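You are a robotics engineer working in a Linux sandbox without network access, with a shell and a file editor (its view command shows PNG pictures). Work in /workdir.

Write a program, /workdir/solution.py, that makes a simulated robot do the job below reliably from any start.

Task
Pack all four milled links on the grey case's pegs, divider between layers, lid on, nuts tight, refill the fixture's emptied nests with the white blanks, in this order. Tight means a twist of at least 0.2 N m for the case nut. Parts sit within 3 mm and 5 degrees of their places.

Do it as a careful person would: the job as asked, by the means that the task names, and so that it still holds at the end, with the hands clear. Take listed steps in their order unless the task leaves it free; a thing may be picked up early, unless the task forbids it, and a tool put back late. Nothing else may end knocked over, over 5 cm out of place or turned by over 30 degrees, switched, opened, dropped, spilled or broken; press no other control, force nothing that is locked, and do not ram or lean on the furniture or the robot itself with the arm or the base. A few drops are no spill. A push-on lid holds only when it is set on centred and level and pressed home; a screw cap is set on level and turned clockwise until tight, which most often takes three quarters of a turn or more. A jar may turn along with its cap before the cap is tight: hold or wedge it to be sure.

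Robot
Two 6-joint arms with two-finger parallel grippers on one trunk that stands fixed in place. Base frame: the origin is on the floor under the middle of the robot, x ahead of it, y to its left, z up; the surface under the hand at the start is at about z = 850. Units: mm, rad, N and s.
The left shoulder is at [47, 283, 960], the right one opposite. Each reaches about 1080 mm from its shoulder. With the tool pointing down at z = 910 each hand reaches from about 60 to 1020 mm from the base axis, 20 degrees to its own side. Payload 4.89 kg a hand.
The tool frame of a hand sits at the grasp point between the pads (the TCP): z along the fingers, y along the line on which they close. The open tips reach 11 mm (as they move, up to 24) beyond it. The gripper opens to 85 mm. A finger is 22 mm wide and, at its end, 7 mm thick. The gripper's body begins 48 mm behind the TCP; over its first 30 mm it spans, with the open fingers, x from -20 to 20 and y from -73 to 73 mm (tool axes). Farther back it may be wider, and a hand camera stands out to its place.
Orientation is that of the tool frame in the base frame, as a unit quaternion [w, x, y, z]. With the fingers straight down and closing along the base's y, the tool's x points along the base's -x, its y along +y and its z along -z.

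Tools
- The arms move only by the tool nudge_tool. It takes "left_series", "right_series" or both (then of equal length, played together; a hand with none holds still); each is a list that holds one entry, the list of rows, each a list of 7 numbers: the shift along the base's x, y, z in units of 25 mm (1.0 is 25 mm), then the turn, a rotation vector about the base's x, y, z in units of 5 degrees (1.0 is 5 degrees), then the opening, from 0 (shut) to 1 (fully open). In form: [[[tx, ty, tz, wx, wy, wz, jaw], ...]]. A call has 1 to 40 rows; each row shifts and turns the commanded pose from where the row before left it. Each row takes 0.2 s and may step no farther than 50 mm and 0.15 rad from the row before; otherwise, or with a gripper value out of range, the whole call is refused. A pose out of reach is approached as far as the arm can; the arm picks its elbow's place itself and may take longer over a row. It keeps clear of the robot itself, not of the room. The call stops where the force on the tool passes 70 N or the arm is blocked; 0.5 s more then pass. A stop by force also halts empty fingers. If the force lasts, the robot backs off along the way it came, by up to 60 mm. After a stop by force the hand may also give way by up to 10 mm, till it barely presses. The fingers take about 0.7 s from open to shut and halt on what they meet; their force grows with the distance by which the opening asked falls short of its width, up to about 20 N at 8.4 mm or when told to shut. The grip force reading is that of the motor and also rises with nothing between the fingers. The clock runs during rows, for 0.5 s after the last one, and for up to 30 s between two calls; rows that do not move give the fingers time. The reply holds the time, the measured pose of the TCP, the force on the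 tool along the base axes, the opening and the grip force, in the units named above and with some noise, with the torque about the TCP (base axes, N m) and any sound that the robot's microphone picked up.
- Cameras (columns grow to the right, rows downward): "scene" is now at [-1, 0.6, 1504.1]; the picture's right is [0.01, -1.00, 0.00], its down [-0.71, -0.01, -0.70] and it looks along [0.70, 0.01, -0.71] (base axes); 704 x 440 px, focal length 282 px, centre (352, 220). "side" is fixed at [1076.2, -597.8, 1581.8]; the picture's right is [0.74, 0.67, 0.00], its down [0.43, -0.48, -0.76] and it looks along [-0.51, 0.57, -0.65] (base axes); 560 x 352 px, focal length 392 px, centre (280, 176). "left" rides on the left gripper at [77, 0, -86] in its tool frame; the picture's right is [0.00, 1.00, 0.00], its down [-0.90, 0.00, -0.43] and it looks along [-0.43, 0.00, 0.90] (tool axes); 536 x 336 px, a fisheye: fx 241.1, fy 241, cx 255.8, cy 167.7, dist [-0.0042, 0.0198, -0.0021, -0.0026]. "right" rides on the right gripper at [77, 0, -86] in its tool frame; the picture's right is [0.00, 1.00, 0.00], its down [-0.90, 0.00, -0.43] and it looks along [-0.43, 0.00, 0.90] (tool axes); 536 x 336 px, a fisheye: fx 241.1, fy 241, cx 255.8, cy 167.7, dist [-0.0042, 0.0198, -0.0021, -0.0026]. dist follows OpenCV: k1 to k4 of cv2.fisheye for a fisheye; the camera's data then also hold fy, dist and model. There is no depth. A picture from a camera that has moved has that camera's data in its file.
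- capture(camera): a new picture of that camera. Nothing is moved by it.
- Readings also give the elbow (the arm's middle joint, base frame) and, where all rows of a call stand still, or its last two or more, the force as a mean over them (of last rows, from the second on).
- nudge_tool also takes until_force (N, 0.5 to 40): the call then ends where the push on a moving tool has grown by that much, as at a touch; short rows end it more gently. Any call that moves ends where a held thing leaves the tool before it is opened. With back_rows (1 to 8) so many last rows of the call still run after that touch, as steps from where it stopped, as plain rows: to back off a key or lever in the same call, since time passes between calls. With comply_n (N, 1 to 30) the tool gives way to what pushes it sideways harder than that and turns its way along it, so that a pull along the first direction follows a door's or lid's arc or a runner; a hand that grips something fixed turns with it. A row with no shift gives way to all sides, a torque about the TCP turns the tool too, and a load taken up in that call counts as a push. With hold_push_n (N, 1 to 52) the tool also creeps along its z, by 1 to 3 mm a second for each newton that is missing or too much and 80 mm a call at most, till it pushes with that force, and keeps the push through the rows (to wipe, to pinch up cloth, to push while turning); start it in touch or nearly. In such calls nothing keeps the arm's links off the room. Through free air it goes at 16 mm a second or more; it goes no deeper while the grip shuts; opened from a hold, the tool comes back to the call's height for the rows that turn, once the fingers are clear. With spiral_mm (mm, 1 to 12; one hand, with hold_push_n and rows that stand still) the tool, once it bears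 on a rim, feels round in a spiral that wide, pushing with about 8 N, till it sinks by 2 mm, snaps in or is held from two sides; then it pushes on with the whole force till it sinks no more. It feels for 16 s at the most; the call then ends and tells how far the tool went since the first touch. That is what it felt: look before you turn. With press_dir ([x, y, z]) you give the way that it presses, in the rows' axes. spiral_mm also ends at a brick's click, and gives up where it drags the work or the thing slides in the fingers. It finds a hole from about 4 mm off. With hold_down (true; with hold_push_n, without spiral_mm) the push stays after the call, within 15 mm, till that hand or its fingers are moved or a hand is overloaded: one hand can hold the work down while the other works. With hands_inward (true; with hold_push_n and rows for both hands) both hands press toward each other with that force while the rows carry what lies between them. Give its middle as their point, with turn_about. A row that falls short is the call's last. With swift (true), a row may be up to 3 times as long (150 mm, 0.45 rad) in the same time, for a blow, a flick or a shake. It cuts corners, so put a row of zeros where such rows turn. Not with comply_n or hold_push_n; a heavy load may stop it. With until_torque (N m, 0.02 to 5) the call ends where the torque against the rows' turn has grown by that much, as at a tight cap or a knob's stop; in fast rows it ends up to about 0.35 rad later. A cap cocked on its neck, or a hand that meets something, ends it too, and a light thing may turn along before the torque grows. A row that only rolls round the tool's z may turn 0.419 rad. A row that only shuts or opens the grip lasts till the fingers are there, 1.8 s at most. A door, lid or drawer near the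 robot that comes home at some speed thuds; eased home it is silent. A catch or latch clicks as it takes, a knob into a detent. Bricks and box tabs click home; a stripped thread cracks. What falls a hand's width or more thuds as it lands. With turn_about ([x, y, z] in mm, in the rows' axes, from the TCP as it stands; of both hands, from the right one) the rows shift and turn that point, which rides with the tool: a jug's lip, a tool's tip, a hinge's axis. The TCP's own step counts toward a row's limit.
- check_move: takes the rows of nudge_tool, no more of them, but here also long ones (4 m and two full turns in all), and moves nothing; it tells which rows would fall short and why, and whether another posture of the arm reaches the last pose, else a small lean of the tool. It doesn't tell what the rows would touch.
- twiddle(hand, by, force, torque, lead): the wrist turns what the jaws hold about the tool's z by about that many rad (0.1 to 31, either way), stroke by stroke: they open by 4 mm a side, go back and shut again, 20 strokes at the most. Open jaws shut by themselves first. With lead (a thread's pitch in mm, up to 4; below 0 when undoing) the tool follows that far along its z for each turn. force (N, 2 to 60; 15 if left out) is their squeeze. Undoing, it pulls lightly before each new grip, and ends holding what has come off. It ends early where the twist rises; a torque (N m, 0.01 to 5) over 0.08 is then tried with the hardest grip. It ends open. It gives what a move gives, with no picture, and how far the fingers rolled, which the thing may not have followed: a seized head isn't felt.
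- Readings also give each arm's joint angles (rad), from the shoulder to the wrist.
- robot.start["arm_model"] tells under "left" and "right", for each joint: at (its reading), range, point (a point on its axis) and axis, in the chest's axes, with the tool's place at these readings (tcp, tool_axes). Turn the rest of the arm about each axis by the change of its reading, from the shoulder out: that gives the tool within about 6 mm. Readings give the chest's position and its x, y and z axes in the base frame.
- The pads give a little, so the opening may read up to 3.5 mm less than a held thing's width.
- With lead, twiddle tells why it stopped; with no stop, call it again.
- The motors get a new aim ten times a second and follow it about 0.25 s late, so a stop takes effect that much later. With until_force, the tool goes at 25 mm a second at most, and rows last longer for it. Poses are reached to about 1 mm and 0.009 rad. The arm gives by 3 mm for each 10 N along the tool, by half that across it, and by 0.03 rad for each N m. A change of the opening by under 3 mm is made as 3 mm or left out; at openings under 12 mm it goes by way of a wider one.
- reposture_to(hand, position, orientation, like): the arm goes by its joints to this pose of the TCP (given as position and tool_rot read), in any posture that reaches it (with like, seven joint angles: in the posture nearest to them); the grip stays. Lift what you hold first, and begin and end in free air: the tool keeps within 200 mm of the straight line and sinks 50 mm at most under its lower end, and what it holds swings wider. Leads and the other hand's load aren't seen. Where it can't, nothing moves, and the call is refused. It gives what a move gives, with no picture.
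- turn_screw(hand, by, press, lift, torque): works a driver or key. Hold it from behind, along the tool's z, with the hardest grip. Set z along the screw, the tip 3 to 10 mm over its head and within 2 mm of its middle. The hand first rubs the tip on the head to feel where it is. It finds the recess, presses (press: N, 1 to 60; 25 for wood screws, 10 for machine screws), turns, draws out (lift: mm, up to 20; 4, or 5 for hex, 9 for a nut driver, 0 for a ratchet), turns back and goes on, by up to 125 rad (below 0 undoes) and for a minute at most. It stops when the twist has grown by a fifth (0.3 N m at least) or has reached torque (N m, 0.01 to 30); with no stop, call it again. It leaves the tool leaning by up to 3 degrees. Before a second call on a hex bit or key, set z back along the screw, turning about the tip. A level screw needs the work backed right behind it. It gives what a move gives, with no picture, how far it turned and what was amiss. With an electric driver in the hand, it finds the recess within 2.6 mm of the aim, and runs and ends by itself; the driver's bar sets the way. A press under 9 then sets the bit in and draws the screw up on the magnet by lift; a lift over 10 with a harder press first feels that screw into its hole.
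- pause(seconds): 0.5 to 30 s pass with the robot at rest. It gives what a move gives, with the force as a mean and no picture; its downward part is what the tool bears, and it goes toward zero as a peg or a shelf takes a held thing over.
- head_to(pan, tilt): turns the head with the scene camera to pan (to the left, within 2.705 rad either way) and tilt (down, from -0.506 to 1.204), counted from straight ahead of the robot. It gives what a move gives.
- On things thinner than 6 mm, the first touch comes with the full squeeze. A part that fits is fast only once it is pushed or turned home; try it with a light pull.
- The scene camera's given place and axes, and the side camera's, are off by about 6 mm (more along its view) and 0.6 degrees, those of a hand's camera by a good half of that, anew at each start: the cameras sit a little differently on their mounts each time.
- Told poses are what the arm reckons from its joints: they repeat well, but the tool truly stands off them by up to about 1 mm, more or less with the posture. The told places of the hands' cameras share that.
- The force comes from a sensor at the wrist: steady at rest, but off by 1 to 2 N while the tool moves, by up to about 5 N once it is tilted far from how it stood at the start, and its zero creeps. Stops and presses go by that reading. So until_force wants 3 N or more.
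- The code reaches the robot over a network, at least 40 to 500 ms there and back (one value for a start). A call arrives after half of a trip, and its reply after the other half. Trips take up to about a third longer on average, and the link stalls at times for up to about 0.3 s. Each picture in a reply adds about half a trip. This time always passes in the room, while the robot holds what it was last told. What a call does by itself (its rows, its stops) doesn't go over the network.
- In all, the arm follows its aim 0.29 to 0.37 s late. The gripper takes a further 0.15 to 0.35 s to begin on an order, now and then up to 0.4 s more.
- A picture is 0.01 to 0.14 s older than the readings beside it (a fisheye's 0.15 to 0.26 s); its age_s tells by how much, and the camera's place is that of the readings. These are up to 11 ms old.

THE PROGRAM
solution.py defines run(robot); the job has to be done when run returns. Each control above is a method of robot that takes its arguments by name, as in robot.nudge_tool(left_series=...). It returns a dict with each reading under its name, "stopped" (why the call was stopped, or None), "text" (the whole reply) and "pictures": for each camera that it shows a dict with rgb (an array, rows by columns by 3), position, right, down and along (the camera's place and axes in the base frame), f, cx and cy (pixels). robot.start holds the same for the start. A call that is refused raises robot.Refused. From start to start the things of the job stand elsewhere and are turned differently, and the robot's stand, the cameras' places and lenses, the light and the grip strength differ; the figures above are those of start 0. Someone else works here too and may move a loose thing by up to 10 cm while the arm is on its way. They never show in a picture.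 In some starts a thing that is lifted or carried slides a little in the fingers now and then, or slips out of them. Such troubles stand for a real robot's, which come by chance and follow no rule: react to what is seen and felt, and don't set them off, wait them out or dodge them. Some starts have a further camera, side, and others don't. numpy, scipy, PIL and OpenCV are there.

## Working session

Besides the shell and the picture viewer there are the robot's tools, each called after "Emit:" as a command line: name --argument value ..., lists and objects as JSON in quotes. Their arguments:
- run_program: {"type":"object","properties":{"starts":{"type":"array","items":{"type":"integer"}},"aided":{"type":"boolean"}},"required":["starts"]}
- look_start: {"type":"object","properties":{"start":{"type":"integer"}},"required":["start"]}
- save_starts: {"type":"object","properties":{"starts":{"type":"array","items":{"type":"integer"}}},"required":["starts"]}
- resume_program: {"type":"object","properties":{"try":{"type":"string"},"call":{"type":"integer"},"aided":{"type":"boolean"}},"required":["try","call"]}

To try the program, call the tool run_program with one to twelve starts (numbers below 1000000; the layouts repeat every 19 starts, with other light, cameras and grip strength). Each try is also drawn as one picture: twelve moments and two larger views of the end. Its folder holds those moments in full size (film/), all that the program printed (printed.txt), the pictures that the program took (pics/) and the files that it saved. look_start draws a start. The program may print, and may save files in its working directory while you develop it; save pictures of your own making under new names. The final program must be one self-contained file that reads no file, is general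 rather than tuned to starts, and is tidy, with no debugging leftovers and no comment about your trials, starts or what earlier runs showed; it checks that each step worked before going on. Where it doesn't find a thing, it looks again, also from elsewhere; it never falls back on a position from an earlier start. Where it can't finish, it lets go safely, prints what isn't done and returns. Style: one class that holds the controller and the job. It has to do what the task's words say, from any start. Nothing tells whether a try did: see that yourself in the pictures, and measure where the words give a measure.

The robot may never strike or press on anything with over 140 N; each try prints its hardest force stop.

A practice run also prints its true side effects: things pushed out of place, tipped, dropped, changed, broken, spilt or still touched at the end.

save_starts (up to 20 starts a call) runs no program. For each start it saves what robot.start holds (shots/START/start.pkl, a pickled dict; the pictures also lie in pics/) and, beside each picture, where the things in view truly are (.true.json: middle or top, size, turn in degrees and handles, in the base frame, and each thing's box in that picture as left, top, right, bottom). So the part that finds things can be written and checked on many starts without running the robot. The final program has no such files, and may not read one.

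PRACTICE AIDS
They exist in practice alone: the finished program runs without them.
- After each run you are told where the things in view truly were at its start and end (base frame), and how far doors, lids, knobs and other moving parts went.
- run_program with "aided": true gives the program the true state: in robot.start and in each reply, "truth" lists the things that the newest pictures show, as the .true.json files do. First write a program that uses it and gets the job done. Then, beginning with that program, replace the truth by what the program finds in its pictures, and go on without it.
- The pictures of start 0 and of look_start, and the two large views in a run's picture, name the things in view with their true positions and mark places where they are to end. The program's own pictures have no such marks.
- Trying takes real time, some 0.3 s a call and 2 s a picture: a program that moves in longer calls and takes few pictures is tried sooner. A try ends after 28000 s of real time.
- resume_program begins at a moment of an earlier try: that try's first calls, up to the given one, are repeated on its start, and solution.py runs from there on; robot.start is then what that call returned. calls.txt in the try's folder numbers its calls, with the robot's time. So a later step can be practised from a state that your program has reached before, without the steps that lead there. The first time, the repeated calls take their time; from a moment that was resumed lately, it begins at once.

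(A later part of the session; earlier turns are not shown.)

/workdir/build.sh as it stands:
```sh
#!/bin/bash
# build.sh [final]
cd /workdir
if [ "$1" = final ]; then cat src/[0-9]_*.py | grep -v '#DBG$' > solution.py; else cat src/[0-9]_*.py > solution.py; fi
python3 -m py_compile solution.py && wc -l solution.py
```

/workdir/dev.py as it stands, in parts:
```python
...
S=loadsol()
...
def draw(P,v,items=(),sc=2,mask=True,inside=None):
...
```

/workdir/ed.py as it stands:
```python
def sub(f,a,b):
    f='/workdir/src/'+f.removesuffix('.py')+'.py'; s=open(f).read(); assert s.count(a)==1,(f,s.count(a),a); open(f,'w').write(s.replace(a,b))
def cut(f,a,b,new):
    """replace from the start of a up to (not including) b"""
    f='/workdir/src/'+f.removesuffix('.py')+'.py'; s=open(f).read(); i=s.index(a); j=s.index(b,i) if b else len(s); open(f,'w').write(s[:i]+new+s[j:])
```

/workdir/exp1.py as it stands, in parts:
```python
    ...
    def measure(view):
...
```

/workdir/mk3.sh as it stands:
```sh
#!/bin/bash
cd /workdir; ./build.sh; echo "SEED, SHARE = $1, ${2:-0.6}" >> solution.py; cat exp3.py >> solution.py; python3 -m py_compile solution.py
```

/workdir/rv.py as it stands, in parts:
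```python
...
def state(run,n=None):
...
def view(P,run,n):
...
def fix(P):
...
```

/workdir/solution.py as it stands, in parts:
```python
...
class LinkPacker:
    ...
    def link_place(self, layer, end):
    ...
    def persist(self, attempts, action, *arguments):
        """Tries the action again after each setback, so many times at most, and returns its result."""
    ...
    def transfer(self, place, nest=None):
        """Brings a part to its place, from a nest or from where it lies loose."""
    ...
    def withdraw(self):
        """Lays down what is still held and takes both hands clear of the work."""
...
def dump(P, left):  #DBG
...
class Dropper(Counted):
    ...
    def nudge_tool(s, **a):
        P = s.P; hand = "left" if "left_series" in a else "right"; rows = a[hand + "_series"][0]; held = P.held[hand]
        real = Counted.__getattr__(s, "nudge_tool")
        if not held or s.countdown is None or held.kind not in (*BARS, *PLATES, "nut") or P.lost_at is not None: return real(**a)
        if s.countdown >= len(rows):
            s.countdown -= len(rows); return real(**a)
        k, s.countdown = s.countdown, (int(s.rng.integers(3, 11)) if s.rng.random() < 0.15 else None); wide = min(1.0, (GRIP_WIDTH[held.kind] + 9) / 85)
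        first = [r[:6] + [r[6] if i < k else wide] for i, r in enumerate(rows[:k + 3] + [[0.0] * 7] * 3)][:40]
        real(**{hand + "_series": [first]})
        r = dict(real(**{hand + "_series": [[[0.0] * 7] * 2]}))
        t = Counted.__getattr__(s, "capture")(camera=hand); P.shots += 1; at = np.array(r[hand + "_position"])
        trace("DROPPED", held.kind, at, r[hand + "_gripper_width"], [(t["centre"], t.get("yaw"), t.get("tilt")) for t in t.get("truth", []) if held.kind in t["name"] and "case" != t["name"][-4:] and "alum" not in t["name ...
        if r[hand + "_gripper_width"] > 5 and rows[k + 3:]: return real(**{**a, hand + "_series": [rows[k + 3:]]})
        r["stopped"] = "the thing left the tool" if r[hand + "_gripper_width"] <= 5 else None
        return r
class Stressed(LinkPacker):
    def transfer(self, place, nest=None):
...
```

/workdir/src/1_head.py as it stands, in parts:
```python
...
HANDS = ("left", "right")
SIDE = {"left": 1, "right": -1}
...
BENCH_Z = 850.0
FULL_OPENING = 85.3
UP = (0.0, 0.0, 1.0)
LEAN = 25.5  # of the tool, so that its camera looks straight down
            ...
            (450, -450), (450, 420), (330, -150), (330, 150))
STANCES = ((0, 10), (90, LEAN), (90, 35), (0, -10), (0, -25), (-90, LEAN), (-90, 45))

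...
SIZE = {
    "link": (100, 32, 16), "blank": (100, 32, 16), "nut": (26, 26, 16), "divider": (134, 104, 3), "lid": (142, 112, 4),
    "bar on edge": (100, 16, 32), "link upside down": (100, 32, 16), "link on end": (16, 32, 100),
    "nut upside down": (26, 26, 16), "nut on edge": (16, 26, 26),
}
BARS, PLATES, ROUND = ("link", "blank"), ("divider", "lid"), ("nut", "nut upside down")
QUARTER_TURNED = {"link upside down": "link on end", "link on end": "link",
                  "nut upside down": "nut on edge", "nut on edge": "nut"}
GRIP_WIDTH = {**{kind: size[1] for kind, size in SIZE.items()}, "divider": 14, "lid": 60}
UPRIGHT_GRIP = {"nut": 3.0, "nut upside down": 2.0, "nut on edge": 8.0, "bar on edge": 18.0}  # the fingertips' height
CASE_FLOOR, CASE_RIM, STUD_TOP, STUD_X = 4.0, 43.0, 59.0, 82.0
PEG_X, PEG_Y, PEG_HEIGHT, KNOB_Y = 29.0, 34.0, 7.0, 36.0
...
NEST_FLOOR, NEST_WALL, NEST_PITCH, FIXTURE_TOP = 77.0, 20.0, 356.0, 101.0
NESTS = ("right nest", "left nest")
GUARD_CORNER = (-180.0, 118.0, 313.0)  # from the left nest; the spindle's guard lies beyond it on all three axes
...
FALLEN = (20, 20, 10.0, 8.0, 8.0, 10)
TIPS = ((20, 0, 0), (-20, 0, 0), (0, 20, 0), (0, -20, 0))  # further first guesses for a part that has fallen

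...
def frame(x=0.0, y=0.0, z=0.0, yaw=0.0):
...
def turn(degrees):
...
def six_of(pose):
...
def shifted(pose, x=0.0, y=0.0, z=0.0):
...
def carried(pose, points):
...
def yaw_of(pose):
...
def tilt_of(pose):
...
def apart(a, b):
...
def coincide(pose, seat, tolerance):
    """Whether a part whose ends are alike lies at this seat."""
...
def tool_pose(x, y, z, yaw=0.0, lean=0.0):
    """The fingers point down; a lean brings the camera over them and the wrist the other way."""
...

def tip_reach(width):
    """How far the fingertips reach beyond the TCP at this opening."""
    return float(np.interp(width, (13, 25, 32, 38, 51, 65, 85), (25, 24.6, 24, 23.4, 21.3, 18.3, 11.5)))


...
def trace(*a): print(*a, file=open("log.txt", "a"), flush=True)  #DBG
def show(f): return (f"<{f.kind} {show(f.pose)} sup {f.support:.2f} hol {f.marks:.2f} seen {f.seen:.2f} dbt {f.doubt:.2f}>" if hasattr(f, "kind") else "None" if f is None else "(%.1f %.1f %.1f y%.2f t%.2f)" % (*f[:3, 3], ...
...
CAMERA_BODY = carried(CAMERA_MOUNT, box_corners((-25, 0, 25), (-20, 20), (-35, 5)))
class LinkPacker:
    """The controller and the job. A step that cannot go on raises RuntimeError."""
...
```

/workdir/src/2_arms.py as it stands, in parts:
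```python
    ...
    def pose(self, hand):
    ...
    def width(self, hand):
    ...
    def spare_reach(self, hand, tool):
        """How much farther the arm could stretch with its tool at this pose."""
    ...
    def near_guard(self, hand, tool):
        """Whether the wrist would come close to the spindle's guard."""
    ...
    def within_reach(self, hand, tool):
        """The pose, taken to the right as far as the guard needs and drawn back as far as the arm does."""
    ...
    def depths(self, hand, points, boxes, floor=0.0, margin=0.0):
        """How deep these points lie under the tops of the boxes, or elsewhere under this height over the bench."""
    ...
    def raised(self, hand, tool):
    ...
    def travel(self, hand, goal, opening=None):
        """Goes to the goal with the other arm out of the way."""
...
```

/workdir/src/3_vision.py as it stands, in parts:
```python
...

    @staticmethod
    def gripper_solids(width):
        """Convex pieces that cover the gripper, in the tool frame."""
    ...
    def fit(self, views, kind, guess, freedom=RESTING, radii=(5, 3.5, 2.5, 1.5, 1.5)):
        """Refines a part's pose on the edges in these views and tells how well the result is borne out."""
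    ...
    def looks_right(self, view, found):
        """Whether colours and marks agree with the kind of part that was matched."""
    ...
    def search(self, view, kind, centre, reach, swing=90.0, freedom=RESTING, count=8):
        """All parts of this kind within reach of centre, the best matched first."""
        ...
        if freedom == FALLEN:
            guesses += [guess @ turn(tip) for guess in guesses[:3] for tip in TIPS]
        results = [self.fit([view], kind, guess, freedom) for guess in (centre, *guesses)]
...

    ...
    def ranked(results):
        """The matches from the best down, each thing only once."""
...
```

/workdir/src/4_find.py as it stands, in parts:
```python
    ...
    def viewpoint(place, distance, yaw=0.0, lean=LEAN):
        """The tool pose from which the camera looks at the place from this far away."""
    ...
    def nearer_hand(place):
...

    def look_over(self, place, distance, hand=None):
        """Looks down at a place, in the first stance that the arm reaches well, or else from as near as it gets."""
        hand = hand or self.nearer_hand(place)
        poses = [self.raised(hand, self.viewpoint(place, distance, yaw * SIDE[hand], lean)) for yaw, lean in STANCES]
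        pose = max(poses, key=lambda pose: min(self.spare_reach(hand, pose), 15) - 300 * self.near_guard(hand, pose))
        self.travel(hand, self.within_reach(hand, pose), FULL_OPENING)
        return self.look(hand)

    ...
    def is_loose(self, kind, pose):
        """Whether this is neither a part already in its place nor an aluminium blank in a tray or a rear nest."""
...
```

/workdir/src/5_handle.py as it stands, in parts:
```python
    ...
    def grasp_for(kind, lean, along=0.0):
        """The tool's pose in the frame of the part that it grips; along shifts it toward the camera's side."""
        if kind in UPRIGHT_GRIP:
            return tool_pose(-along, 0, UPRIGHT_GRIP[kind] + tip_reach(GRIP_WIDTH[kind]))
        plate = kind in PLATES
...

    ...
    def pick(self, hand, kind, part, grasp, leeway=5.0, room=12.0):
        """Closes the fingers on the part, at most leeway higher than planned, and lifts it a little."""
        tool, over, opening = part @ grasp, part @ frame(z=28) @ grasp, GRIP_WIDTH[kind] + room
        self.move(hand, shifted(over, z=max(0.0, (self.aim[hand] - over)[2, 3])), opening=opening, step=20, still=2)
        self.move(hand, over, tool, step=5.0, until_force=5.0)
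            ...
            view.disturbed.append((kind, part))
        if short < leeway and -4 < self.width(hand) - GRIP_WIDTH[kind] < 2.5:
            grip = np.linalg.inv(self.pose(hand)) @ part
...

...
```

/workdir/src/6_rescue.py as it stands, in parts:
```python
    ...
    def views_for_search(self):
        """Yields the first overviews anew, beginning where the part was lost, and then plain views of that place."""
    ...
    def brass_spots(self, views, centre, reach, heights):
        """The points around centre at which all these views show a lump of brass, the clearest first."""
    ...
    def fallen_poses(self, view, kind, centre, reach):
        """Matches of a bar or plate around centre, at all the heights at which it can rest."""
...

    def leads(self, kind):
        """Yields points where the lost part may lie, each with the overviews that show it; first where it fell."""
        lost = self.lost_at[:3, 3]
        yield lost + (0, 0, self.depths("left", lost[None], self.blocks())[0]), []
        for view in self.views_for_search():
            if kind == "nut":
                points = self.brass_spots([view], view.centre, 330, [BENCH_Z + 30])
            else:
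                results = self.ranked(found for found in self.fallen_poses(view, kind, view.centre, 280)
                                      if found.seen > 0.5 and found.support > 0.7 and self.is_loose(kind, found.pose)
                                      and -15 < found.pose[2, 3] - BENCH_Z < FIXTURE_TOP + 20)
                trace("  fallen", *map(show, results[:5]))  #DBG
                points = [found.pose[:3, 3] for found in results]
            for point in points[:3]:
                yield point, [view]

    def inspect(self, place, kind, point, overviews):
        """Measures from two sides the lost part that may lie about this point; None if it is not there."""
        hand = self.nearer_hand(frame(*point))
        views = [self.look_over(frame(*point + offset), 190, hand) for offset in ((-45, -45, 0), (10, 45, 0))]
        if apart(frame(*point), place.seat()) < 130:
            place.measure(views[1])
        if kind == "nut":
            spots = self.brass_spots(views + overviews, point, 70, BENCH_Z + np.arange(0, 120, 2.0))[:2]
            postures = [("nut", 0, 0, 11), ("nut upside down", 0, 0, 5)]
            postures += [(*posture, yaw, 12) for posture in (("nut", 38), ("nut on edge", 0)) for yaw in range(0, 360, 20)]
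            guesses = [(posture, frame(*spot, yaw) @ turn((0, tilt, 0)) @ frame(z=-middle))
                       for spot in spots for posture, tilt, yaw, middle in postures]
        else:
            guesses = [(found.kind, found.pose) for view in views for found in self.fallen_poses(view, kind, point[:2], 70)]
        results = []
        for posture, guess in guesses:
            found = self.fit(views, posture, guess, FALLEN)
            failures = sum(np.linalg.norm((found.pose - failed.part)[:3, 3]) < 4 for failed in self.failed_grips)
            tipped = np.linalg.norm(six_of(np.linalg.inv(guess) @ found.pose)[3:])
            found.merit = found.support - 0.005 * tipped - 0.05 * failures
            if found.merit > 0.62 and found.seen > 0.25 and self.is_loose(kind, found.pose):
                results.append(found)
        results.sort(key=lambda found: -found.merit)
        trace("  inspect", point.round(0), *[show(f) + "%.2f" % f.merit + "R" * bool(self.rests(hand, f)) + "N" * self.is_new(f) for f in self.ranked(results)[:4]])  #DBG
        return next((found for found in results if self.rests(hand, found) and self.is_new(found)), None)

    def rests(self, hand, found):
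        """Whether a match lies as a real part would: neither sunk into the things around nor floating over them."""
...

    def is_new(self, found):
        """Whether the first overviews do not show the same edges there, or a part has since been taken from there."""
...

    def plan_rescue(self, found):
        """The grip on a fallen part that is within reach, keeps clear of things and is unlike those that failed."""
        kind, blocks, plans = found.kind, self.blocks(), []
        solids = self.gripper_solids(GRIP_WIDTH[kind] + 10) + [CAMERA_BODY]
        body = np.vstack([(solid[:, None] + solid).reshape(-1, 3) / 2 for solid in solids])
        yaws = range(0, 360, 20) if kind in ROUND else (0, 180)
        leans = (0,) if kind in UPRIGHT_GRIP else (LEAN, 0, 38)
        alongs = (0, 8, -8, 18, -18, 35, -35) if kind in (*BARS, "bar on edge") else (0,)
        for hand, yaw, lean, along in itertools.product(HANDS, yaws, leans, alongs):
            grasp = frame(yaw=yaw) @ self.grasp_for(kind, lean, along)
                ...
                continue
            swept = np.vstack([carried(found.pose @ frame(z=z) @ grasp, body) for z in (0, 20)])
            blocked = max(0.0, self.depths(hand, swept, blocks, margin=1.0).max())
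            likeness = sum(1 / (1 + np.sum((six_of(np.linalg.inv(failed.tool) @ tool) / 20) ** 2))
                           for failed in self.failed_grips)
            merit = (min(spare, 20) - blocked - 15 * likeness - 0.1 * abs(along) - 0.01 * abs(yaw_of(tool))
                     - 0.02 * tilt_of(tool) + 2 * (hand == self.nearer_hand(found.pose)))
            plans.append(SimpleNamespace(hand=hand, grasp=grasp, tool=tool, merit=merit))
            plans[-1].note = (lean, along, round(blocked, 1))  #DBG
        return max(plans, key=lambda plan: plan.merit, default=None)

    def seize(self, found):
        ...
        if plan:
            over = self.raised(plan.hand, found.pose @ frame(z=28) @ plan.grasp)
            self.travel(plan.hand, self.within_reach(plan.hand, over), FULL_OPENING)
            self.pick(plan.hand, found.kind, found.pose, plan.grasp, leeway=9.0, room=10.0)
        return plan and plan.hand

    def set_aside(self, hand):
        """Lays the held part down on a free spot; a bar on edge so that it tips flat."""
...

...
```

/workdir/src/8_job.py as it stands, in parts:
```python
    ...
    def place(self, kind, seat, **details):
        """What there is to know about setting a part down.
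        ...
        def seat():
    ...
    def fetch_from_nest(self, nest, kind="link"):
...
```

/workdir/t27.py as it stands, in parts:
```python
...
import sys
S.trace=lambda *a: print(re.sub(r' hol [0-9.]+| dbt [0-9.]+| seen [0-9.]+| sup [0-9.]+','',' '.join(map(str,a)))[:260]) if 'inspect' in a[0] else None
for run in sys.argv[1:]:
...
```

```bash
cd /workdir && grep -n -A4 "grip left bar on edge" runs/022_start18/log.txt | cut -c1-260; grep -n -B1 -A1 "left the" runs/0{13,14,19}*/log.txt | grep "move" | cut -c1-260; sed -n '330,340p' runs/022_start18/calls.txt | cut -c1-200
```

```text
249:  grip left bar on edge (745.7 293.7 892.4 y-10.41 t0.76) short 0.6 width 15.6 27.7 [0.7, 0.0, 1.6]
250-   move left (745.8 293.7 1007.7 y-10.41 t0.74) -> (745.4 293.6 1003.5 y-10.33 t0.92) [0.7, 0.5, 0.8] 0.0 stopped in row 4 (left hand): the held thing left the tool; the commanded pose is now the measured one
251-!!!!! SETBACK the bar on edge slipped out of the fingers call 338 (745.8 293.7 961.1 y-10.41 t0.90)
252-   picture 82 left (710.9 248.8 951.1 y-0.10 t9.98) 85.2 t 723.4
253-   picture 83 left (755.3 384.4 941.8 y90.13 t35.31) 85.2 t 729.4
--
306:  grip left bar on edge (746.0 297.6 892.8 y-12.07 t0.16) short 1.0 width 15.6 27.7 [-0.1, -0.2, 1.1]
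307-   move left (746.3 297.4 916.6 y-12.06 t0.28) -> (746.5 297.6 916.7 y-12.05 t0.36) [0.3, 0.9, 0.3] 0.0 stopped in row 5 (left hand): the held thing left the tool; the commanded pose is now the measured one
308-!!!!! SETBACK the bar on edge slipped out of the fingers call 403 (745.6 297.8 874.0 y-12.07 t0.19)
309-   picture 109 left (710.8 252.9 952.1 y-0.02 t10.10) 85.2 t 914.8
310-   picture 110 left (754.9 388.3 942.5 y90.10 t34.97) 85.2 t 921.1
--
345:  grip left bar on edge (745.8 298.6 892.4 y-12.47 t0.18) short 0.5 width 15.6 28.0 [0.1, 0.1, 0.8]
346-   move left (745.9 298.4 916.3 y-12.49 t0.28) -> (745.8 298.1 916.7 y-12.52 t0.41) [0.2, 0.5, 0.1] 0.0 stopped in row 5 (left hand): the held thing left the tool; the commanded pose is now the measured one
347-!!!!! SETBACK the bar on edge slipped out of the fingers call 451 (745.3 298.1 874.5 y-12.47 t0.18)
348-   picture 128 left (710.7 253.1 951.4 y0.01 t10.10) 84.8 t 1057.9
349-   picture 129 left (754.7 388.8 943.1 y89.80 t35.23) 84.8 t 1064.3
--
381:  grip left bar on edge (745.5 298.7 892.6 y-12.57 t0.22) short 1.2 width 15.6 28.1 [-0.4, 0.5, 0.8]
382-   move left (444.0 -0.3 866.2 y89.96 t41.85) -> (444.4 -0.5 886.2 y89.86 t41.84) [-2.0, -2.6, -0.3] 15.6 stopped in row 10 (left hand): the force on the tool changed by as much as was asked; the commanded pose now lies on the row's line, as far along as t
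383-  laid bar on edge 415.815599179479 0 5.0
384-   picture 145 left (426.1 -0.4 948.1 y0.10 t9.76) 85.2 t 1203.7
385-  pocket <link (435.2 3.1 849.9 y89.74 t0.01) sup 1.00 hol 1.00 seen 1.00 dbt 0.11> 0.041
runs/013_start4/log.txt:174:   move left (538.9 127.6 953.6 y16.16 t25.55) -> (538.7 127.7 954.2 y16.18 t25.59) [-0.2, -0.3, -0.2] 0.0 stopped in row 2 (left hand): the held thing left the tool; the commanded pose is now the measured one
runs/013_start6/log.txt:82:   move right (739.8 -305.1 906.4 y-92.22 t25.37) -> (740.4 -304.6 906.2 y-92.34 t25.24) [0.6, -0.8, -0.3] 0.0 stopped in row 5 (right hand): the held thing left the tool; the commanded pose is now the measured one
runs/013_start7/log.txt:126:   move left (485.7 24.7 917.4 y6.12 t25.55) -> (483.6 5.8 953.3 y5.14 t25.00) [-0.2, 0.5, 0.5] 0.0 stopped in row 1 (left hand): the held thing left the tool; the commanded pose is now the measured one
runs/014_start18/log.txt:100:   move left (904.7 2.4 995.3 y90.01 t37.90) -> (904.7 2.2 995.4 y90.00 t37.90) [-0.1, 0.0, -0.1] 0.0 stopped in row 1 (left hand): the held thing left the tool; the commanded pose is now the measured one
runs/014_start18/log.txt:130:   move left (888.4 -14.8 995.3 y90.62 t36.37) -> (887.3 -15.6 995.7 y90.65 t36.52) [-1.1, 0.0, 0.3] 0.0 stopped in row 1 (left hand): the held thing left the tool; the commanded pose is now the measured one
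runs/014_start19/log.txt:89:   move left (477.0 124.5 907.1 y6.48 t25.42) -> (477.5 124.3 907.3 y6.43 t25.34) [-0.2, 0.6, 0.7] 0.0 stopped in row 5 (left hand): the held thing left the tool; the commanded pose is now the measured one
runs/014_start23/log.txt:85:   move left (538.1 127.2 953.0 y15.96 t25.51) -> (537.9 127.4 952.9 y15.90 t25.54) [-0.4, 0.5, -1.1] 0.0 stopped in row 2 (left hand): the held thing left the tool; the commanded pose is now the measured one
runs/014_start23/log.txt:172:   move left (506.0 17.7 995.0 y-0.00 t0.28) -> (505.5 17.5 994.8 y-0.00 t0.16) [0.1, -0.2, -0.4] 0.0 stopped in row 3 (left hand): the held thing left the tool; the commanded pose is now the measured one
runs/014_start25/log.txt:300:   move left (617.0 379.1 903.1 y2.31 t25.36) -> (616.7 378.8 903.3 y2.31 t25.18) [-3.3, 1.3, 0.2] 0.0 stopped in row 5 (left hand): the held thing left the tool; the commanded pose is now the measured one
runs/019_start44/log.txt:120:   move left (906.2 487.7 979.5 y-90.03 t25.33) -> (905.9 487.6 978.4 y-90.06 t25.22) [-0.8, -0.3, -0.4] 0.0 stopped in row 5 (left hand): the held thing left the tool; the commanded pose is now the measured one
330 701.0 s capture
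331 703.6 s nudge_tool
332 703.9 s capture
333 709.9 s nudge_tool
334 712.1 s nudge_tool
335 716.6 s nudge_tool
336 718.2 s nudge_tool
337 720.1 s nudge_tool
338 721.5 s nudge_tool
339 723.4 s nudge_tool
340 723.6 s capture
```

```bash
cd /workdir && grep -n -B4 "grip left link (721.8 36.8" runs/022_start2/log.txt | cut -c1-250; grep -n -B1 "grip left link (721.6 4[04]" runs/022_start2/log.txt | cut -c1-200 | grep move;  python3 crop.py 1.4 2 022_start2:54 022_start2:55
```

```text
157-  divider in case <divider (655.9 -25.9 869.0 y-0.48 t0.05) sup 0.95 hol 0.00 seen 0.72 dbt 0.14> [ 0.59 -0.45 19.34 -0.01  0.01 -0.43]
158-  inspect [702.  15. 873.] <link (721.7 62.4 874.4 y-89.81 t29.29) sup 0.96 hol 0.95 seen 0.73 dbt 0.15>0.96RN
159-  seize <link (721.7 62.4 874.4 y-89.81 t29.29) sup 0.96 hol 0.95 seen 0.73 dbt 0.15> ('left', '(721.8 36.8 920.5 y-89.81 t8.71)', np.float64(10.6), (38, -35, np.float64(6.9)))
160-   move left (721.8 36.8 920.5 y-89.81 t8.71) -> (722.4 49.9 957.7 y-89.82 t8.68) [-1.0, -1.2, 1.0] 42.5 stopped in row 7 (left hand): the force on the tool changed by as much as was asked; the commanded pose now lies on the row's line, as far al
161:  grip left link (721.8 36.8 920.5 y-89.81 t8.71) short 39.4 width 42.5 0.1 [-1.0, -1.2, 1.0]
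169-   move left (721.6 40.0 920.5 y-90.21 t4.39) -> (720.9 53.6 956.7 y-90.23 t4.46) [-0.1, -0.3, -0.1] 42.2 stopped in row 7 (left hand): the force on the tool changed by as much as was asked; the c
178-   move left (721.6 44.6 914.5 y90.06 t29.58) -> (721.3 57.0 957.1 y89.81 t29.82) [0.7, -0.9, 0.5] 42.2 stopped in row 7 (left hand): the force on the tool changed by as much as was asked; the com
```

View /workdir/v/a.png

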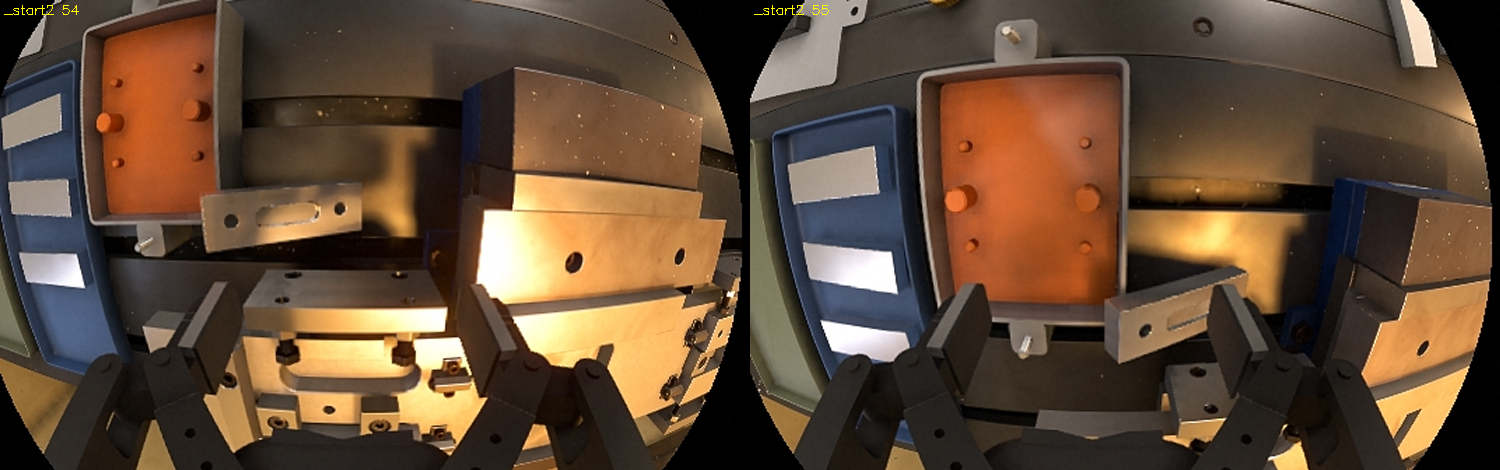

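```bash
cd /workdir && cat > e1.py <<'E'
from ed import *
sub('1_head','STANCES = ((0, 10), (90, LEAN), (90, 35), (0, -10), (0, -25), (-90, LEAN), (-90, 45))','STANCES = ((0, 10), (90, LEAN), (90, 35), (-90, LEAN), (-90, 45), (0, -10), (0, -25))')
sub('1_head','''TIPS = ((20, 0, 0), (-20, 0, 0), (0, 20, 0), (0, -20, 0))  # further first guesses for a part that has fallen''',
'''TIPS = ((20, 0, 0), (40, 0, 0), (0, 20, 0), (30, 12, 0), (30, -12, 0))  # further first guesses for a fallen part, either way''')
sub('3_vision','''            guesses += [guess @ turn(tip) for guess in guesses[:3] for tip in TIPS]''',
'''            top = frame(z=SIZE[kind][2])
            guesses += [guess @ top @ turn(way * np.array(tip)) @ np.linalg.inv(top)
                        for guess in guesses[:3] for tip in TIPS for way in (1, -1)]''')
sub('1_head','''def tip_reach(width):''','''def approach(tool):
    """The pose from which the fingers come down around a part: above the grip, in the plane of their pads."""
    up = UP - tool[2, 1] * tool[:3, 1]
    return shifted(tool, *28 * up / np.linalg.norm(up))


def tip_reach(width):''')
sub('1_head','''UPRIGHT_GRIP = {"nut": 3.0, "nut upside down": 2.0, "nut on edge": 8.0, "bar on edge": 18.0}  # the fingertips' height
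''','''TIP_HEIGHT = {"link": 2, "blank": 2, "divider": 5, "lid": 6, "nut": 3, "bar on edge": 18, "nut upside down": 2, "nut on edge": 8}
''')
sub('1_head','''BARS, PLATES, ROUND = ("link", "blank"), ("divider", "lid"), ("nut", "nut upside down")
''','''BARS, PLATES, ROUND = ("link", "blank"), ("divider", "lid"), ("nut", "nut upside down")
NUTS = (*ROUND, "nut on edge")
''')
cut('5_handle','        if kind in UPRIGHT_GRIP:','    @staticmethod\n    def facing','''        lean = 0.0 if kind in NUTS else lean
        along += KNOB_Y - 1.5 if kind == "divider" else 0
        sine = np.sin(np.radians(lean))
        tips = tool_pose(-along - 8 * sine, 0, TIP_HEIGHT[kind] + 11 * sine, 0, lean)
        return frame(yaw=90 * (kind in PLATES)) @ tips @ frame(z=-tip_reach(GRIP_WIDTH[kind]))

''')
sub('5_handle','''        tool, over, opening = part @ grasp, part @ frame(z=28) @ grasp, GRIP_WIDTH[kind] + room
''','''        tool, over, opening = part @ grasp, approach(part @ grasp), GRIP_WIDTH[kind] + room
''')
sub('6_rescue','''        solids = self.gripper_solids(GRIP_WIDTH[kind] + 10) + [CAMERA_BODY]
        body = np.vstack([(solid[:, None] + solid).reshape(-1, 3) / 2 for solid in solids])
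''','''        bodies = {room: np.vstack([(solid[:, None] + solid).reshape(-1, 3) / 2
                                   for solid in self.gripper_solids(GRIP_WIDTH[kind] + room) + [CAMERA_BODY]])
                  for room in (10, 5)}
''')
sub('6_rescue','''        leans = (0,) if kind in UPRIGHT_GRIP else (LEAN, 0, 38)
''','')
sub('6_rescue','''        for hand, yaw, lean, along in itertools.product(HANDS, yaws, leans, alongs):''','''        for hand, yaw, lean, along, room in itertools.product(HANDS, yaws, (LEAN, 0, 38), alongs, bodies):''')
sub('6_rescue','''            swept = np.vstack([carried(found.pose @ frame(z=z) @ grasp, body) for z in (0, 20)])
            blocked = max(0.0, self.depths(hand, swept, blocks, margin=1.0).max())
''','''            swept = np.vstack([carried(pose, bodies[room]) for pose in (tool, approach(tool))])
            blocked = max(0.0, self.depths(hand, swept, blocks, margin=1.5).max())
''')
sub('6_rescue','''- 0.02 * tilt_of(tool) + 2 * (hand == self.nearer_hand(found.pose)))
            plans.append(SimpleNamespace(hand=hand, grasp=grasp, tool=tool, merit=merit))
            plans[-1].note = (lean, along, round(blocked, 1))  #DBG''','''- 0.02 * tilt_of(tool) + 0.8 * room + 2 * (hand == self.nearer_hand(found.pose)))
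            plans.append(SimpleNamespace(hand=hand, grasp=grasp, tool=tool, room=room, merit=merit))
            plans[-1].note = (lean, along, room, round(float(blocked), 1))  #DBG''')
sub('6_rescue','''            over = self.raised(plan.hand, found.pose @ frame(z=28) @ plan.grasp)
''','''            over = self.raised(plan.hand, approach(plan.tool))
''')
sub('6_rescue','leeway=9.0, room=10.0)','leeway=9.0, room=plan.room)')
E
python3 e1.py && ./build.sh && grep -n UPRIGHT src/*; cat > t28.py <<'E'
from rv import *
import time
S.trace=lambda *a: print(re.sub(r' dbt [0-9.]+','',' '.join(map(str,a)))[:400]) if 'inspect' in a[0] else None
def load(run,n):
    P=fix(state(run,n)); P.first_views=[view(P,run,k) for k,_ in P.firsts]
    for v in P.first_views: v.disturbed=P.disturbed
    P.first_views[0].disturbed.append(('link',P.nests['left nest'])); return P
for run,n,pics,c,pairs in (('022_start15',5,(66,84,82),(849,307),((66,84),(65,66),(82,84))),('022_start2',5,(76,85,80),(800,430),((76,85),(80,85),(79,80)))):
    P=load(run,n); print(run)
    for k in pics:
        t=time.time(); r=P.ranked(P.fallen_poses(view(P,run,k),'link',np.array(c),70)); print(k,round(time.time()-t,1),[S.show(f) for f in r[:2]])
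    for pr in pairs:
        it=iter([view(P,run,k) for k in pr]); P.look_over=lambda *a:next(it)
        f=P.inspect(NS(kind='link',seat=lambda:S.frame()),'link',np.array([*c,927.]),[])
        print('   ->',pr,f and S.six_of(S.frame(yaw=90)@f.pose).round(1), f and (lambda p:p and (p.hand,p.note,round(p.merit,1),S.show(p.tool)))(P.plan_rescue(f)))
P=load('022_start15',5); p=P.plan_rescue(NS(kind='bar on edge',pose=S.frame(864,307,927,-90))); print(p.hand,p.note,p.merit,S.show(p.tool))
P=load('022_start2',4); P.case=S.frame(655.3,-25.5,849.7); p=P.plan_rescue(NS(kind='link',pose=S.frame(721.7,62.4,874.4,-89.8)@S.turn((0,-29.3,0)))); print(p.hand,p.note,p.merit,S.show(p.tool))
E
python3 t28.py
```

```text
1462 solution.py
022_start15
66 2.2 ['<link (848.6 307.2 936.1 y-89.52 t31.97) sup 0.89 hol 1.00 seen 1.00 dbt 0.33>', '<link (895.5 296.8 901.7 y-89.74 t23.71) sup 0.71 hol 0.55 seen 0.98 dbt 0.39>']
84 2.1 ['<link (848.7 307.2 936.2 y-90.20 t31.96) sup 0.90 hol 0.95 seen 1.00 dbt 0.32>', '<link (896.2 297.1 902.7 y-90.13 t26.30) sup 0.77 hol 0.50 seen 0.94 dbt 0.39>']
82 1.9 ['<link (849.8 308.1 928.1 y-89.30 t27.77) sup 0.97 hol 0.90 seen 0.52 dbt 1.66>', '<link (809.2 308.7 923.8 y90.89 t32.35) sup 0.75 hol 0.65 seen 0.52 dbt 2.38>']
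  inspect [849. 307. 927.] <link (848.7 307.2 936.2 y-89.88 t31.95) sup 0.90 hol 0.95 seen 1.00>0.89RN <link (896.2 297.0 903.2 y-90.10 t26.67) sup 0.73 hol 0.53 seen 0.94>0.72N
   -> (66, 84) [-307.2  848.7  936.2  -32.    -0.1    0.1] None
  inspect [849. 307. 927.]
   -> (65, 66) None None
  inspect [849. 307. 927.] <link (848.8 307.2 936.2 y-90.24 t31.64) sup 0.92 hol 0.93 seen 0.75>0.90RN <link (896.4 295.4 909.8 y-91.18 t31.55) sup 0.72 hol 0.52 seen 0.69>0.70N <link (809.5 308.9 923.3 y91.17 t31.90) sup 0.65 hol 0.63 seen 0.69>0.64RN
   -> (82, 84) [-307.2  848.8  936.2  -31.7   -0.7   -0.1] None
022_start2
76 2.4 ['<link (828.5 450.1 868.7 y-87.49 t10.11) sup 0.73 hol 0.68 seen 1.00 dbt 2.96>', '<link (807.9 485.6 871.3 y-85.79 t34.29) sup 0.64 hol 0.62 seen 1.00 dbt 2.40>']
85 2.4 ['<link (824.9 437.1 904.5 y-91.07 t34.36) sup 0.82 hol 0.78 seen 0.86 dbt 0.68>', '<link (833.0 410.9 881.1 y-89.89 t13.42) sup 0.90 hol 0.65 seen 0.63 dbt 1.02>']
80 2.1 ['<link (874.7 460.2 938.5 y-83.50 t3.53) sup 0.84 hol 0.50 seen 0.65 dbt 2.90>', '<link (846.7 438.2 922.0 y-82.41 t3.24) sup 0.70 hol 0.59 seen 0.86 dbt 1.69>']
  inspect [800. 430. 927.]
   -> (76, 85) None None
  inspect [800. 430. 927.]
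   -> (80, 85) None None
  inspect [800. 430. 927.] <link (905.4 462.0 926.5 y-80.09 t7.54) sup 0.73 hol 0.39 seen 0.83>0.71RN
   -> (79, 80) [-462.   905.4  926.5    6.3    4.2   10.1] ('left', (25.5, -35, 5, 3.7), np.float64(17.4), '(910.0 418.5 952.0 y-80.09 t29.84)')
left (25.5, 0, 10, 0.0) 28.59 (864.0 299.7 972.2 y-90.00 t25.50)
left (38, -35, 10, 0.0) 25.428 (721.8 36.8 920.5 y-89.80 t8.70)
```

```bash
cd /workdir && cat > t29.py <<'E'
from rv import *
run='022_start2'; P=fix(state(run,5)); ims=[]
for k in (85,76,91,97):
    v=view(P,run,k); r=P.ranked(P.fallen_poses(v,'link',np.array((800,430)),70)); print(k,[S.show(f) for f in r[:2]])
    best=None
    for roll in (20,30,40):
      for pitch in (-15,-8,0,8,15):
        for dx in (-3,0,3):
          f=P.fit([v],'link',S.frame(807+dx,438,946,90)@S.turn((roll,pitch,0))@S.frame(z=-8),S.FALLEN)
          if best is None or f.support>best.support: best=f
    print('   near truth',S.show(best),S.six_of(S.frame(yaw=-90)@best.pose)[3:].round(1))
    ims.append(draw(P,v,[best],1.5,mask=False))
cv2.imwrite('v/a.png',np.vstack([np.hstack(ims[:2]),np.hstack(ims[2:])]))
E
python3 t29.py
```

```text
85 ['<link (824.9 437.1 904.5 y-91.07 t34.36) sup 0.82 hol 0.78 seen 0.86 dbt 0.68>', '<link (833.0 410.9 881.1 y-89.89 t13.42) sup 0.90 hol 0.65 seen 0.63 dbt 1.02>']
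   near truth <link (802.4 436.6 942.7 y88.79 t37.04) sup 0.79 hol 0.55 seen 0.49 dbt 1.12> [36.1  8.2  1.6]
76 ['<link (828.5 450.1 868.7 y-87.49 t10.11) sup 0.73 hol 0.68 seen 1.00 dbt 2.96>', '<link (807.9 485.6 871.3 y-85.79 t34.29) sup 0.64 hol 0.62 seen 1.00 dbt 2.40>']
   near truth <link (801.4 435.8 941.5 y89.12 t30.09) sup 0.86 hol 0.97 seen 1.00 dbt 2.03> [29.1  7.8  1.2]
91 ['<link (803.7 436.5 938.5 y-89.25 t25.50) sup 0.98 hol 1.00 seen 0.78 dbt 0.56>', '<link (818.3 470.4 876.8 y-94.22 t22.80) sup 0.57 hol 0.47 seen 0.93 dbt 1.45>']
   near truth <link (802.5 436.7 938.2 y90.09 t28.25) sup 0.98 hol 1.00 seen 0.78 dbt 0.76> [27.8  5.2  1.4]
97 ['<link (804.4 436.8 938.3 y-89.54 t22.21) sup 1.00 hol 1.00 seen 0.45 dbt 1.14>', '<link (807.9 457.4 961.6 y-91.69 t2.86) sup 0.68 hol 0.50 seen 0.55 dbt 1.62>']
   near truth <link (801.9 437.0 936.1 y89.74 t24.88) sup 1.00 hol 1.00 seen 0.45 dbt 1.11> [24.6  3.8  0.6]
```

View /workdir/v/a.png

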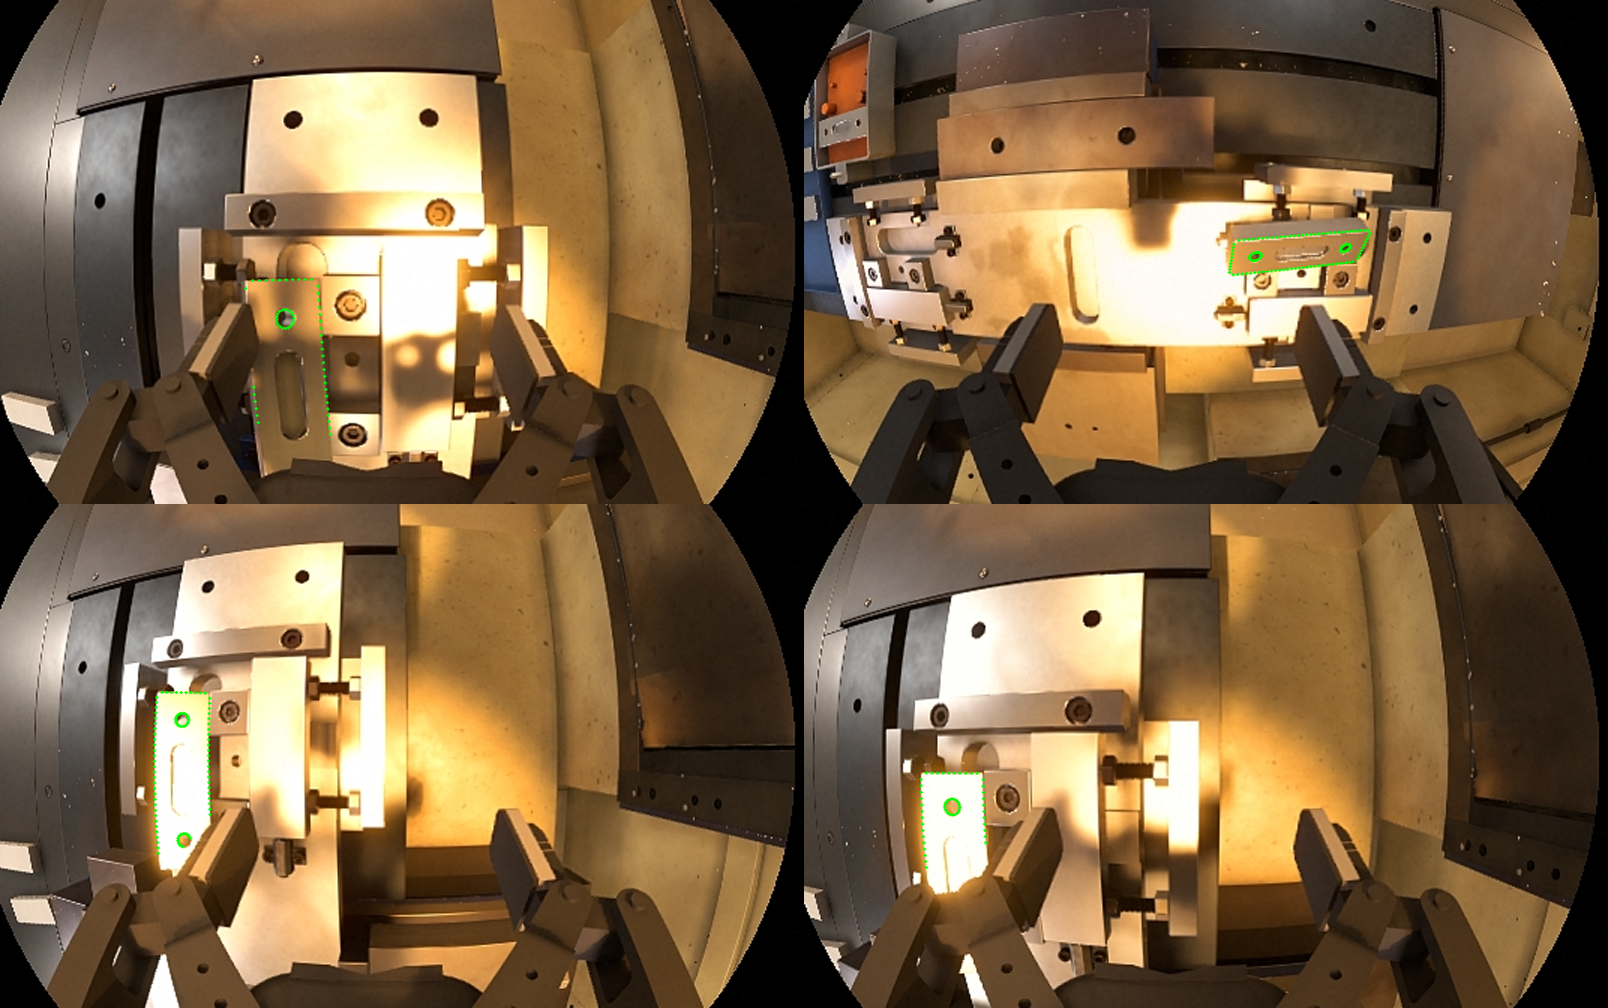

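```bash
cd /workdir && cat > e1.py <<'E'
from ed import *
sub('4_find','''    def look_over(self, place, distance, hand=None):''','''    def look_over(self, place, distance, hand=None, aside=(0, 0)):''')
sub('4_find','''        poses = [self.raised(hand, self.viewpoint(place, distance, yaw * SIDE[hand], lean)) for yaw, lean in STANCES]
''','''        poses = [self.raised(hand, self.viewpoint(place, distance, yaw * SIDE[hand], lean) @ frame(*aside))
                 for yaw, lean in STANCES]
''')
cut('6_rescue','    def leads(self','    def rests(self','''    def leads(self, kind):
        """Yields points of the bench where the lost part may lie, each with the overviews that show it there."""
        yield self.lost_at[:2, 3], []
        for view in self.views_for_search():
            if kind == "nut":
                points = self.brass_spots([view], view.centre, 330, [BENCH_Z + 30])
            else:
                results = self.ranked(found for found in self.fallen_poses(view, kind, view.centre, 280)
                                      if found.seen > 0.5 and found.support > 0.7 and self.is_loose(kind, found.pose)
                                      and -15 < found.pose[2, 3] - BENCH_Z < FIXTURE_TOP + 20)
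                trace("  fallen", *map(show, results[:5]))  #DBG
                points = [found.pose[:3, 3] for found in results]
            for point in points[:3]:
                yield point[:2], [view]

    def inspect(self, place, kind, point, overviews):
        """Measures from two sides the lost part that may lie about this point; None if it is not there."""
        hand = self.nearer_hand(frame(*point))
        target = frame(*point, self.depths(hand, np.array([(*point, 0.0)]), self.blocks(), 15.0, 50.0)[0])
        views = [self.look_over(target, 190, hand, aside) for aside in ((-5, -40), (-55, 40))]
        if apart(target, place.seat()) < 130:
            place.measure(views[1])
        if kind == "nut":
            spots = self.brass_spots(views + overviews, point, 70, BENCH_Z + np.arange(0, 120, 2.0))[:2]
            postures = [("nut", 0, 0, 11), ("nut upside down", 0, 0, 5)]
            postures += [(*posture, yaw, 12) for posture in (("nut", 38), ("nut on edge", 0)) for yaw in range(0, 360, 20)]
            guesses = [(posture, frame(*spot, yaw) @ turn((0, tilt, 0)) @ frame(z=-middle))
                       for spot in spots for posture, tilt, yaw, middle in postures]
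        else:
            guesses = [(kind, found.pose) for view in views for found in self.fallen_poses(view, kind, point, 70)]
        results = []
        for posture, guess in guesses:
            found = self.fit(views, posture, guess, FALLEN)
            failures = sum(np.linalg.norm((found.pose - failed.part)[:3, 3]) < 4 for failed in self.failed_grips)
            tipped = np.linalg.norm(six_of(np.linalg.inv(guess) @ found.pose)[3:])
            found.merit = found.support - 0.005 * tipped - 0.04 * failures
            if found.merit > (0.8 if kind == "bar on edge" else 0.62) and found.seen > 0.25:
                results.append(found)
        results.sort(key=lambda found: -found.merit)
        trace("  inspect", point.round(0), *[show(f) + "%.2f" % f.merit + "R" * bool(self.rests(hand, f)) + "N" * self.is_new(f) + "L" * any(self.looks_right(view, f) for view in views) for f in self.ranked(results)[:4]])  #DBG
        for found in results:
            alike = kind == "nut" or any(self.looks_right(view, found) for view in views)
            if alike and self.is_loose(kind, found.pose) and self.rests(hand, found) and self.is_new(found):
                return found
        return None

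''')
cut('6_rescue','    def plan_rescue(self','    def set_aside','''    @staticmethod
    def rescue_grips(found):
        """Yields ways to grip a fallen part, each as its pose and a grasp. A rolled bar can be held across its corners."""
        kind, bar = found.kind, SIZE[found.kind][0] == SIZE["link"][0]
        roll = np.degrees(np.arcsin(found.pose[2, 1]))
        for back in (0, roll / 2, roll) if kind in BARS and abs(roll) > 8 else (0,):
            part = found.pose @ frame(z=8) @ turn((-back, 0, 0)) @ frame(z=-8 - abs(back) / 8)
            for yaw, lean, along in itertools.product(range(0, 360, 20 if kind in ROUND else 180), (LEAN, 0, 38),
                                                      (0, 8, -8, 18, -18, 35, -35) if bar else (0,)):
                yield SimpleNamespace(part=part, grasp=frame(yaw=yaw) @ LinkPacker.grasp_for(kind, lean, along),
                                      merit=-0.1 * abs(along) - 0.15 * abs(back))

    def plan_rescue(self, found):
        """The grip on a fallen part that is within reach, keeps clear of things and is unlike those that failed."""
        blocks, plans = self.blocks(), []
        for room in (10, 5):
            solids = self.gripper_solids(GRIP_WIDTH[found.kind] + room) + [CAMERA_BODY]
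            body = np.vstack([(solid[:, None] + solid).reshape(-1, 3) / 2 for solid in solids])
            for hand, plan in ((hand, plan) for hand in HANDS for plan in self.rescue_grips(found)):
                plan.hand, plan.room, tool = hand, room, plan.part @ plan.grasp
                spare = min(self.spare_reach(hand, pose) for pose in (tool, approach(tool)))
                if spare < 4 or abs(yaw_of(tool)) > 135 or self.near_guard(hand, approach(tool)):
                    continue
                swept = np.vstack([carried(pose, body) for pose in (tool, approach(tool))])
                blocked = max(0.0, self.depths(hand, swept, blocks, margin=1.5).max())
                likeness = sum(1 / (1 + np.sum((six_of(np.linalg.inv(failed.tool) @ tool) / 20) ** 2))
                               for failed in self.failed_grips)
                plan.merit += (min(spare, 20) - blocked - 15 * likeness + 0.8 * room - 0.01 * abs(yaw_of(tool))
                               - 0.02 * tilt_of(tool) + 2 * (hand == self.nearer_hand(found.pose)))
                plan.note = (show(tool), room, round(float(blocked), 1))  #DBG
                plans.append(plan)
        return max(plans, key=lambda plan: plan.merit, default=None)

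    def seize(self, found):
        """Picks up a fallen part, and tells with which hand; None if no grip is within reach."""
        for nest in NESTS:
            if found.kind in BARS and coincide(found.pose, self.nests[nest] @ frame(yaw=90), 4.0):
                return self.fetch_from_nest(nest, found.kind)
        plan = self.plan_rescue(found)
        trace("  seize", show(found), plan and (plan.hand, round(plan.merit, 1), plan.note))  #DBG
        if plan:
            over = self.raised(plan.hand, approach(plan.part @ plan.grasp))
            self.travel(plan.hand, self.within_reach(plan.hand, over), FULL_OPENING)
            self.pick(plan.hand, found.kind, plan.part, plan.grasp, leeway=9.0, room=plan.room)
        return plan and plan.hand

''')
sub('5_handle','''-4 < self.width(hand) - GRIP_WIDTH[kind] < 2.5:''','''-4 < self.width(hand) - GRIP_WIDTH[kind] < leeway / 2:''')
E
python3 e1.py && ./build.sh; sed -i 's/np.array(\[\*c,927.\])/np.array(c,float)/; s/,S.show(p.tool)//g' t28.py; sed -i 's/for k in pics:/for k in ():/; s/((76,85),(80,85),(79,80))/((76,85),(91,85),(79,80))/' t28.py; time python3 t28.py
```

```text
1476 solution.py
022_start15
  inspect [849. 307.] <link (848.7 307.2 936.2 y-89.88 t31.95) sup 0.90 hol 0.95 seen 1.00>0.89RNL <link (896.2 297.0 903.2 y-90.10 t26.67) sup 0.73 hol 0.53 seen 0.94>0.72NL
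   -> (66, 84) [-307.2  848.7  936.2  -32.    -0.1    0.1] ('left', ('(852.9 300.3 959.4 y-89.86 t25.46)', 10, 0.2), np.float64(23.6))
  inspect [849. 307.]
   -> (65, 66) None None
  inspect [849. 307.] <link (848.8 307.2 936.2 y-90.24 t31.64) sup 0.92 hol 0.93 seen 0.75>0.90RNL <link (896.4 295.4 909.8 y-91.18 t31.55) sup 0.72 hol 0.52 seen 0.69>0.70NL <link (809.5 308.9 923.3 y91.17 t31.90) sup 0.65 hol 0.63 seen 0.69>0.64RNL
   -> (82, 84) [-307.2  848.8  936.2  -31.7   -0.7   -0.1] ('left', ('(853.0 300.6 959.5 y-89.87 t24.85)', 10, 0.2), np.float64(23.7))
022_start2
  inspect [800. 430.]
   -> (76, 85) None None
  inspect [800. 430.] <link (803.1 436.4 939.0 y-89.62 t28.31) sup 0.87 hol 0.83 seen 0.63>0.86RNL
   -> (91, 85) [-436.4  803.1  939.   -27.3   -7.4    2.2] ('left', ('(811.6 430.0 964.5 y-87.81 t33.82)', 10, 0.0), np.float64(26.4))
  inspect [800. 430.] <link (905.4 462.0 926.5 y-80.09 t7.54) sup 0.73 hol 0.39 seen 0.83>0.71RN
   -> (79, 80) None None
left ('(864.0 299.7 972.2 y-90.00 t25.50)', 10, 0.0) 28.59
left ('(721.8 36.8 920.5 y-89.80 t8.70)', 10, 0.0) 25.428
real	0m29.380s
user	0m29.375s
sys	0m0.151s
```

```bash
cd /workdir && sed -i 's/(found.pose - failed.part)\[:3, 3\]) < 4 for/(found.pose - failed.part)[:3, 3]) < 6 for/' src/6_rescue.py && cat > exp5.py <<'E'
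def work(self):
    try:
        self.persist(3, self.get_ready); dump(self, 10)
    except RuntimeError as e: print("FAILED ready", e); return
    for k, (end, nest) in enumerate(((1, "right nest"), (-1, "left nest"))):
        try:
            self.persist = lambda n, *a: LinkPacker.persist(self, 7, *a)
            self.transfer(self.link_place(0, end), nest); print("OK", nest)
        except RuntimeError as e:
            print("FAILED", nest); self.lost_at, self.laid_at, self.failed_grips = None, None, []
        dump(self, 9 - k)
    self.withdraw()
Stressed.work = work
E
./mk3.sh 7 1.0; cat exp5.py >> solution.py; sed -i 's/if s.rng.random() < 0.15 else None/if False else None/' solution.py
```

```text
1476 solution.py
```

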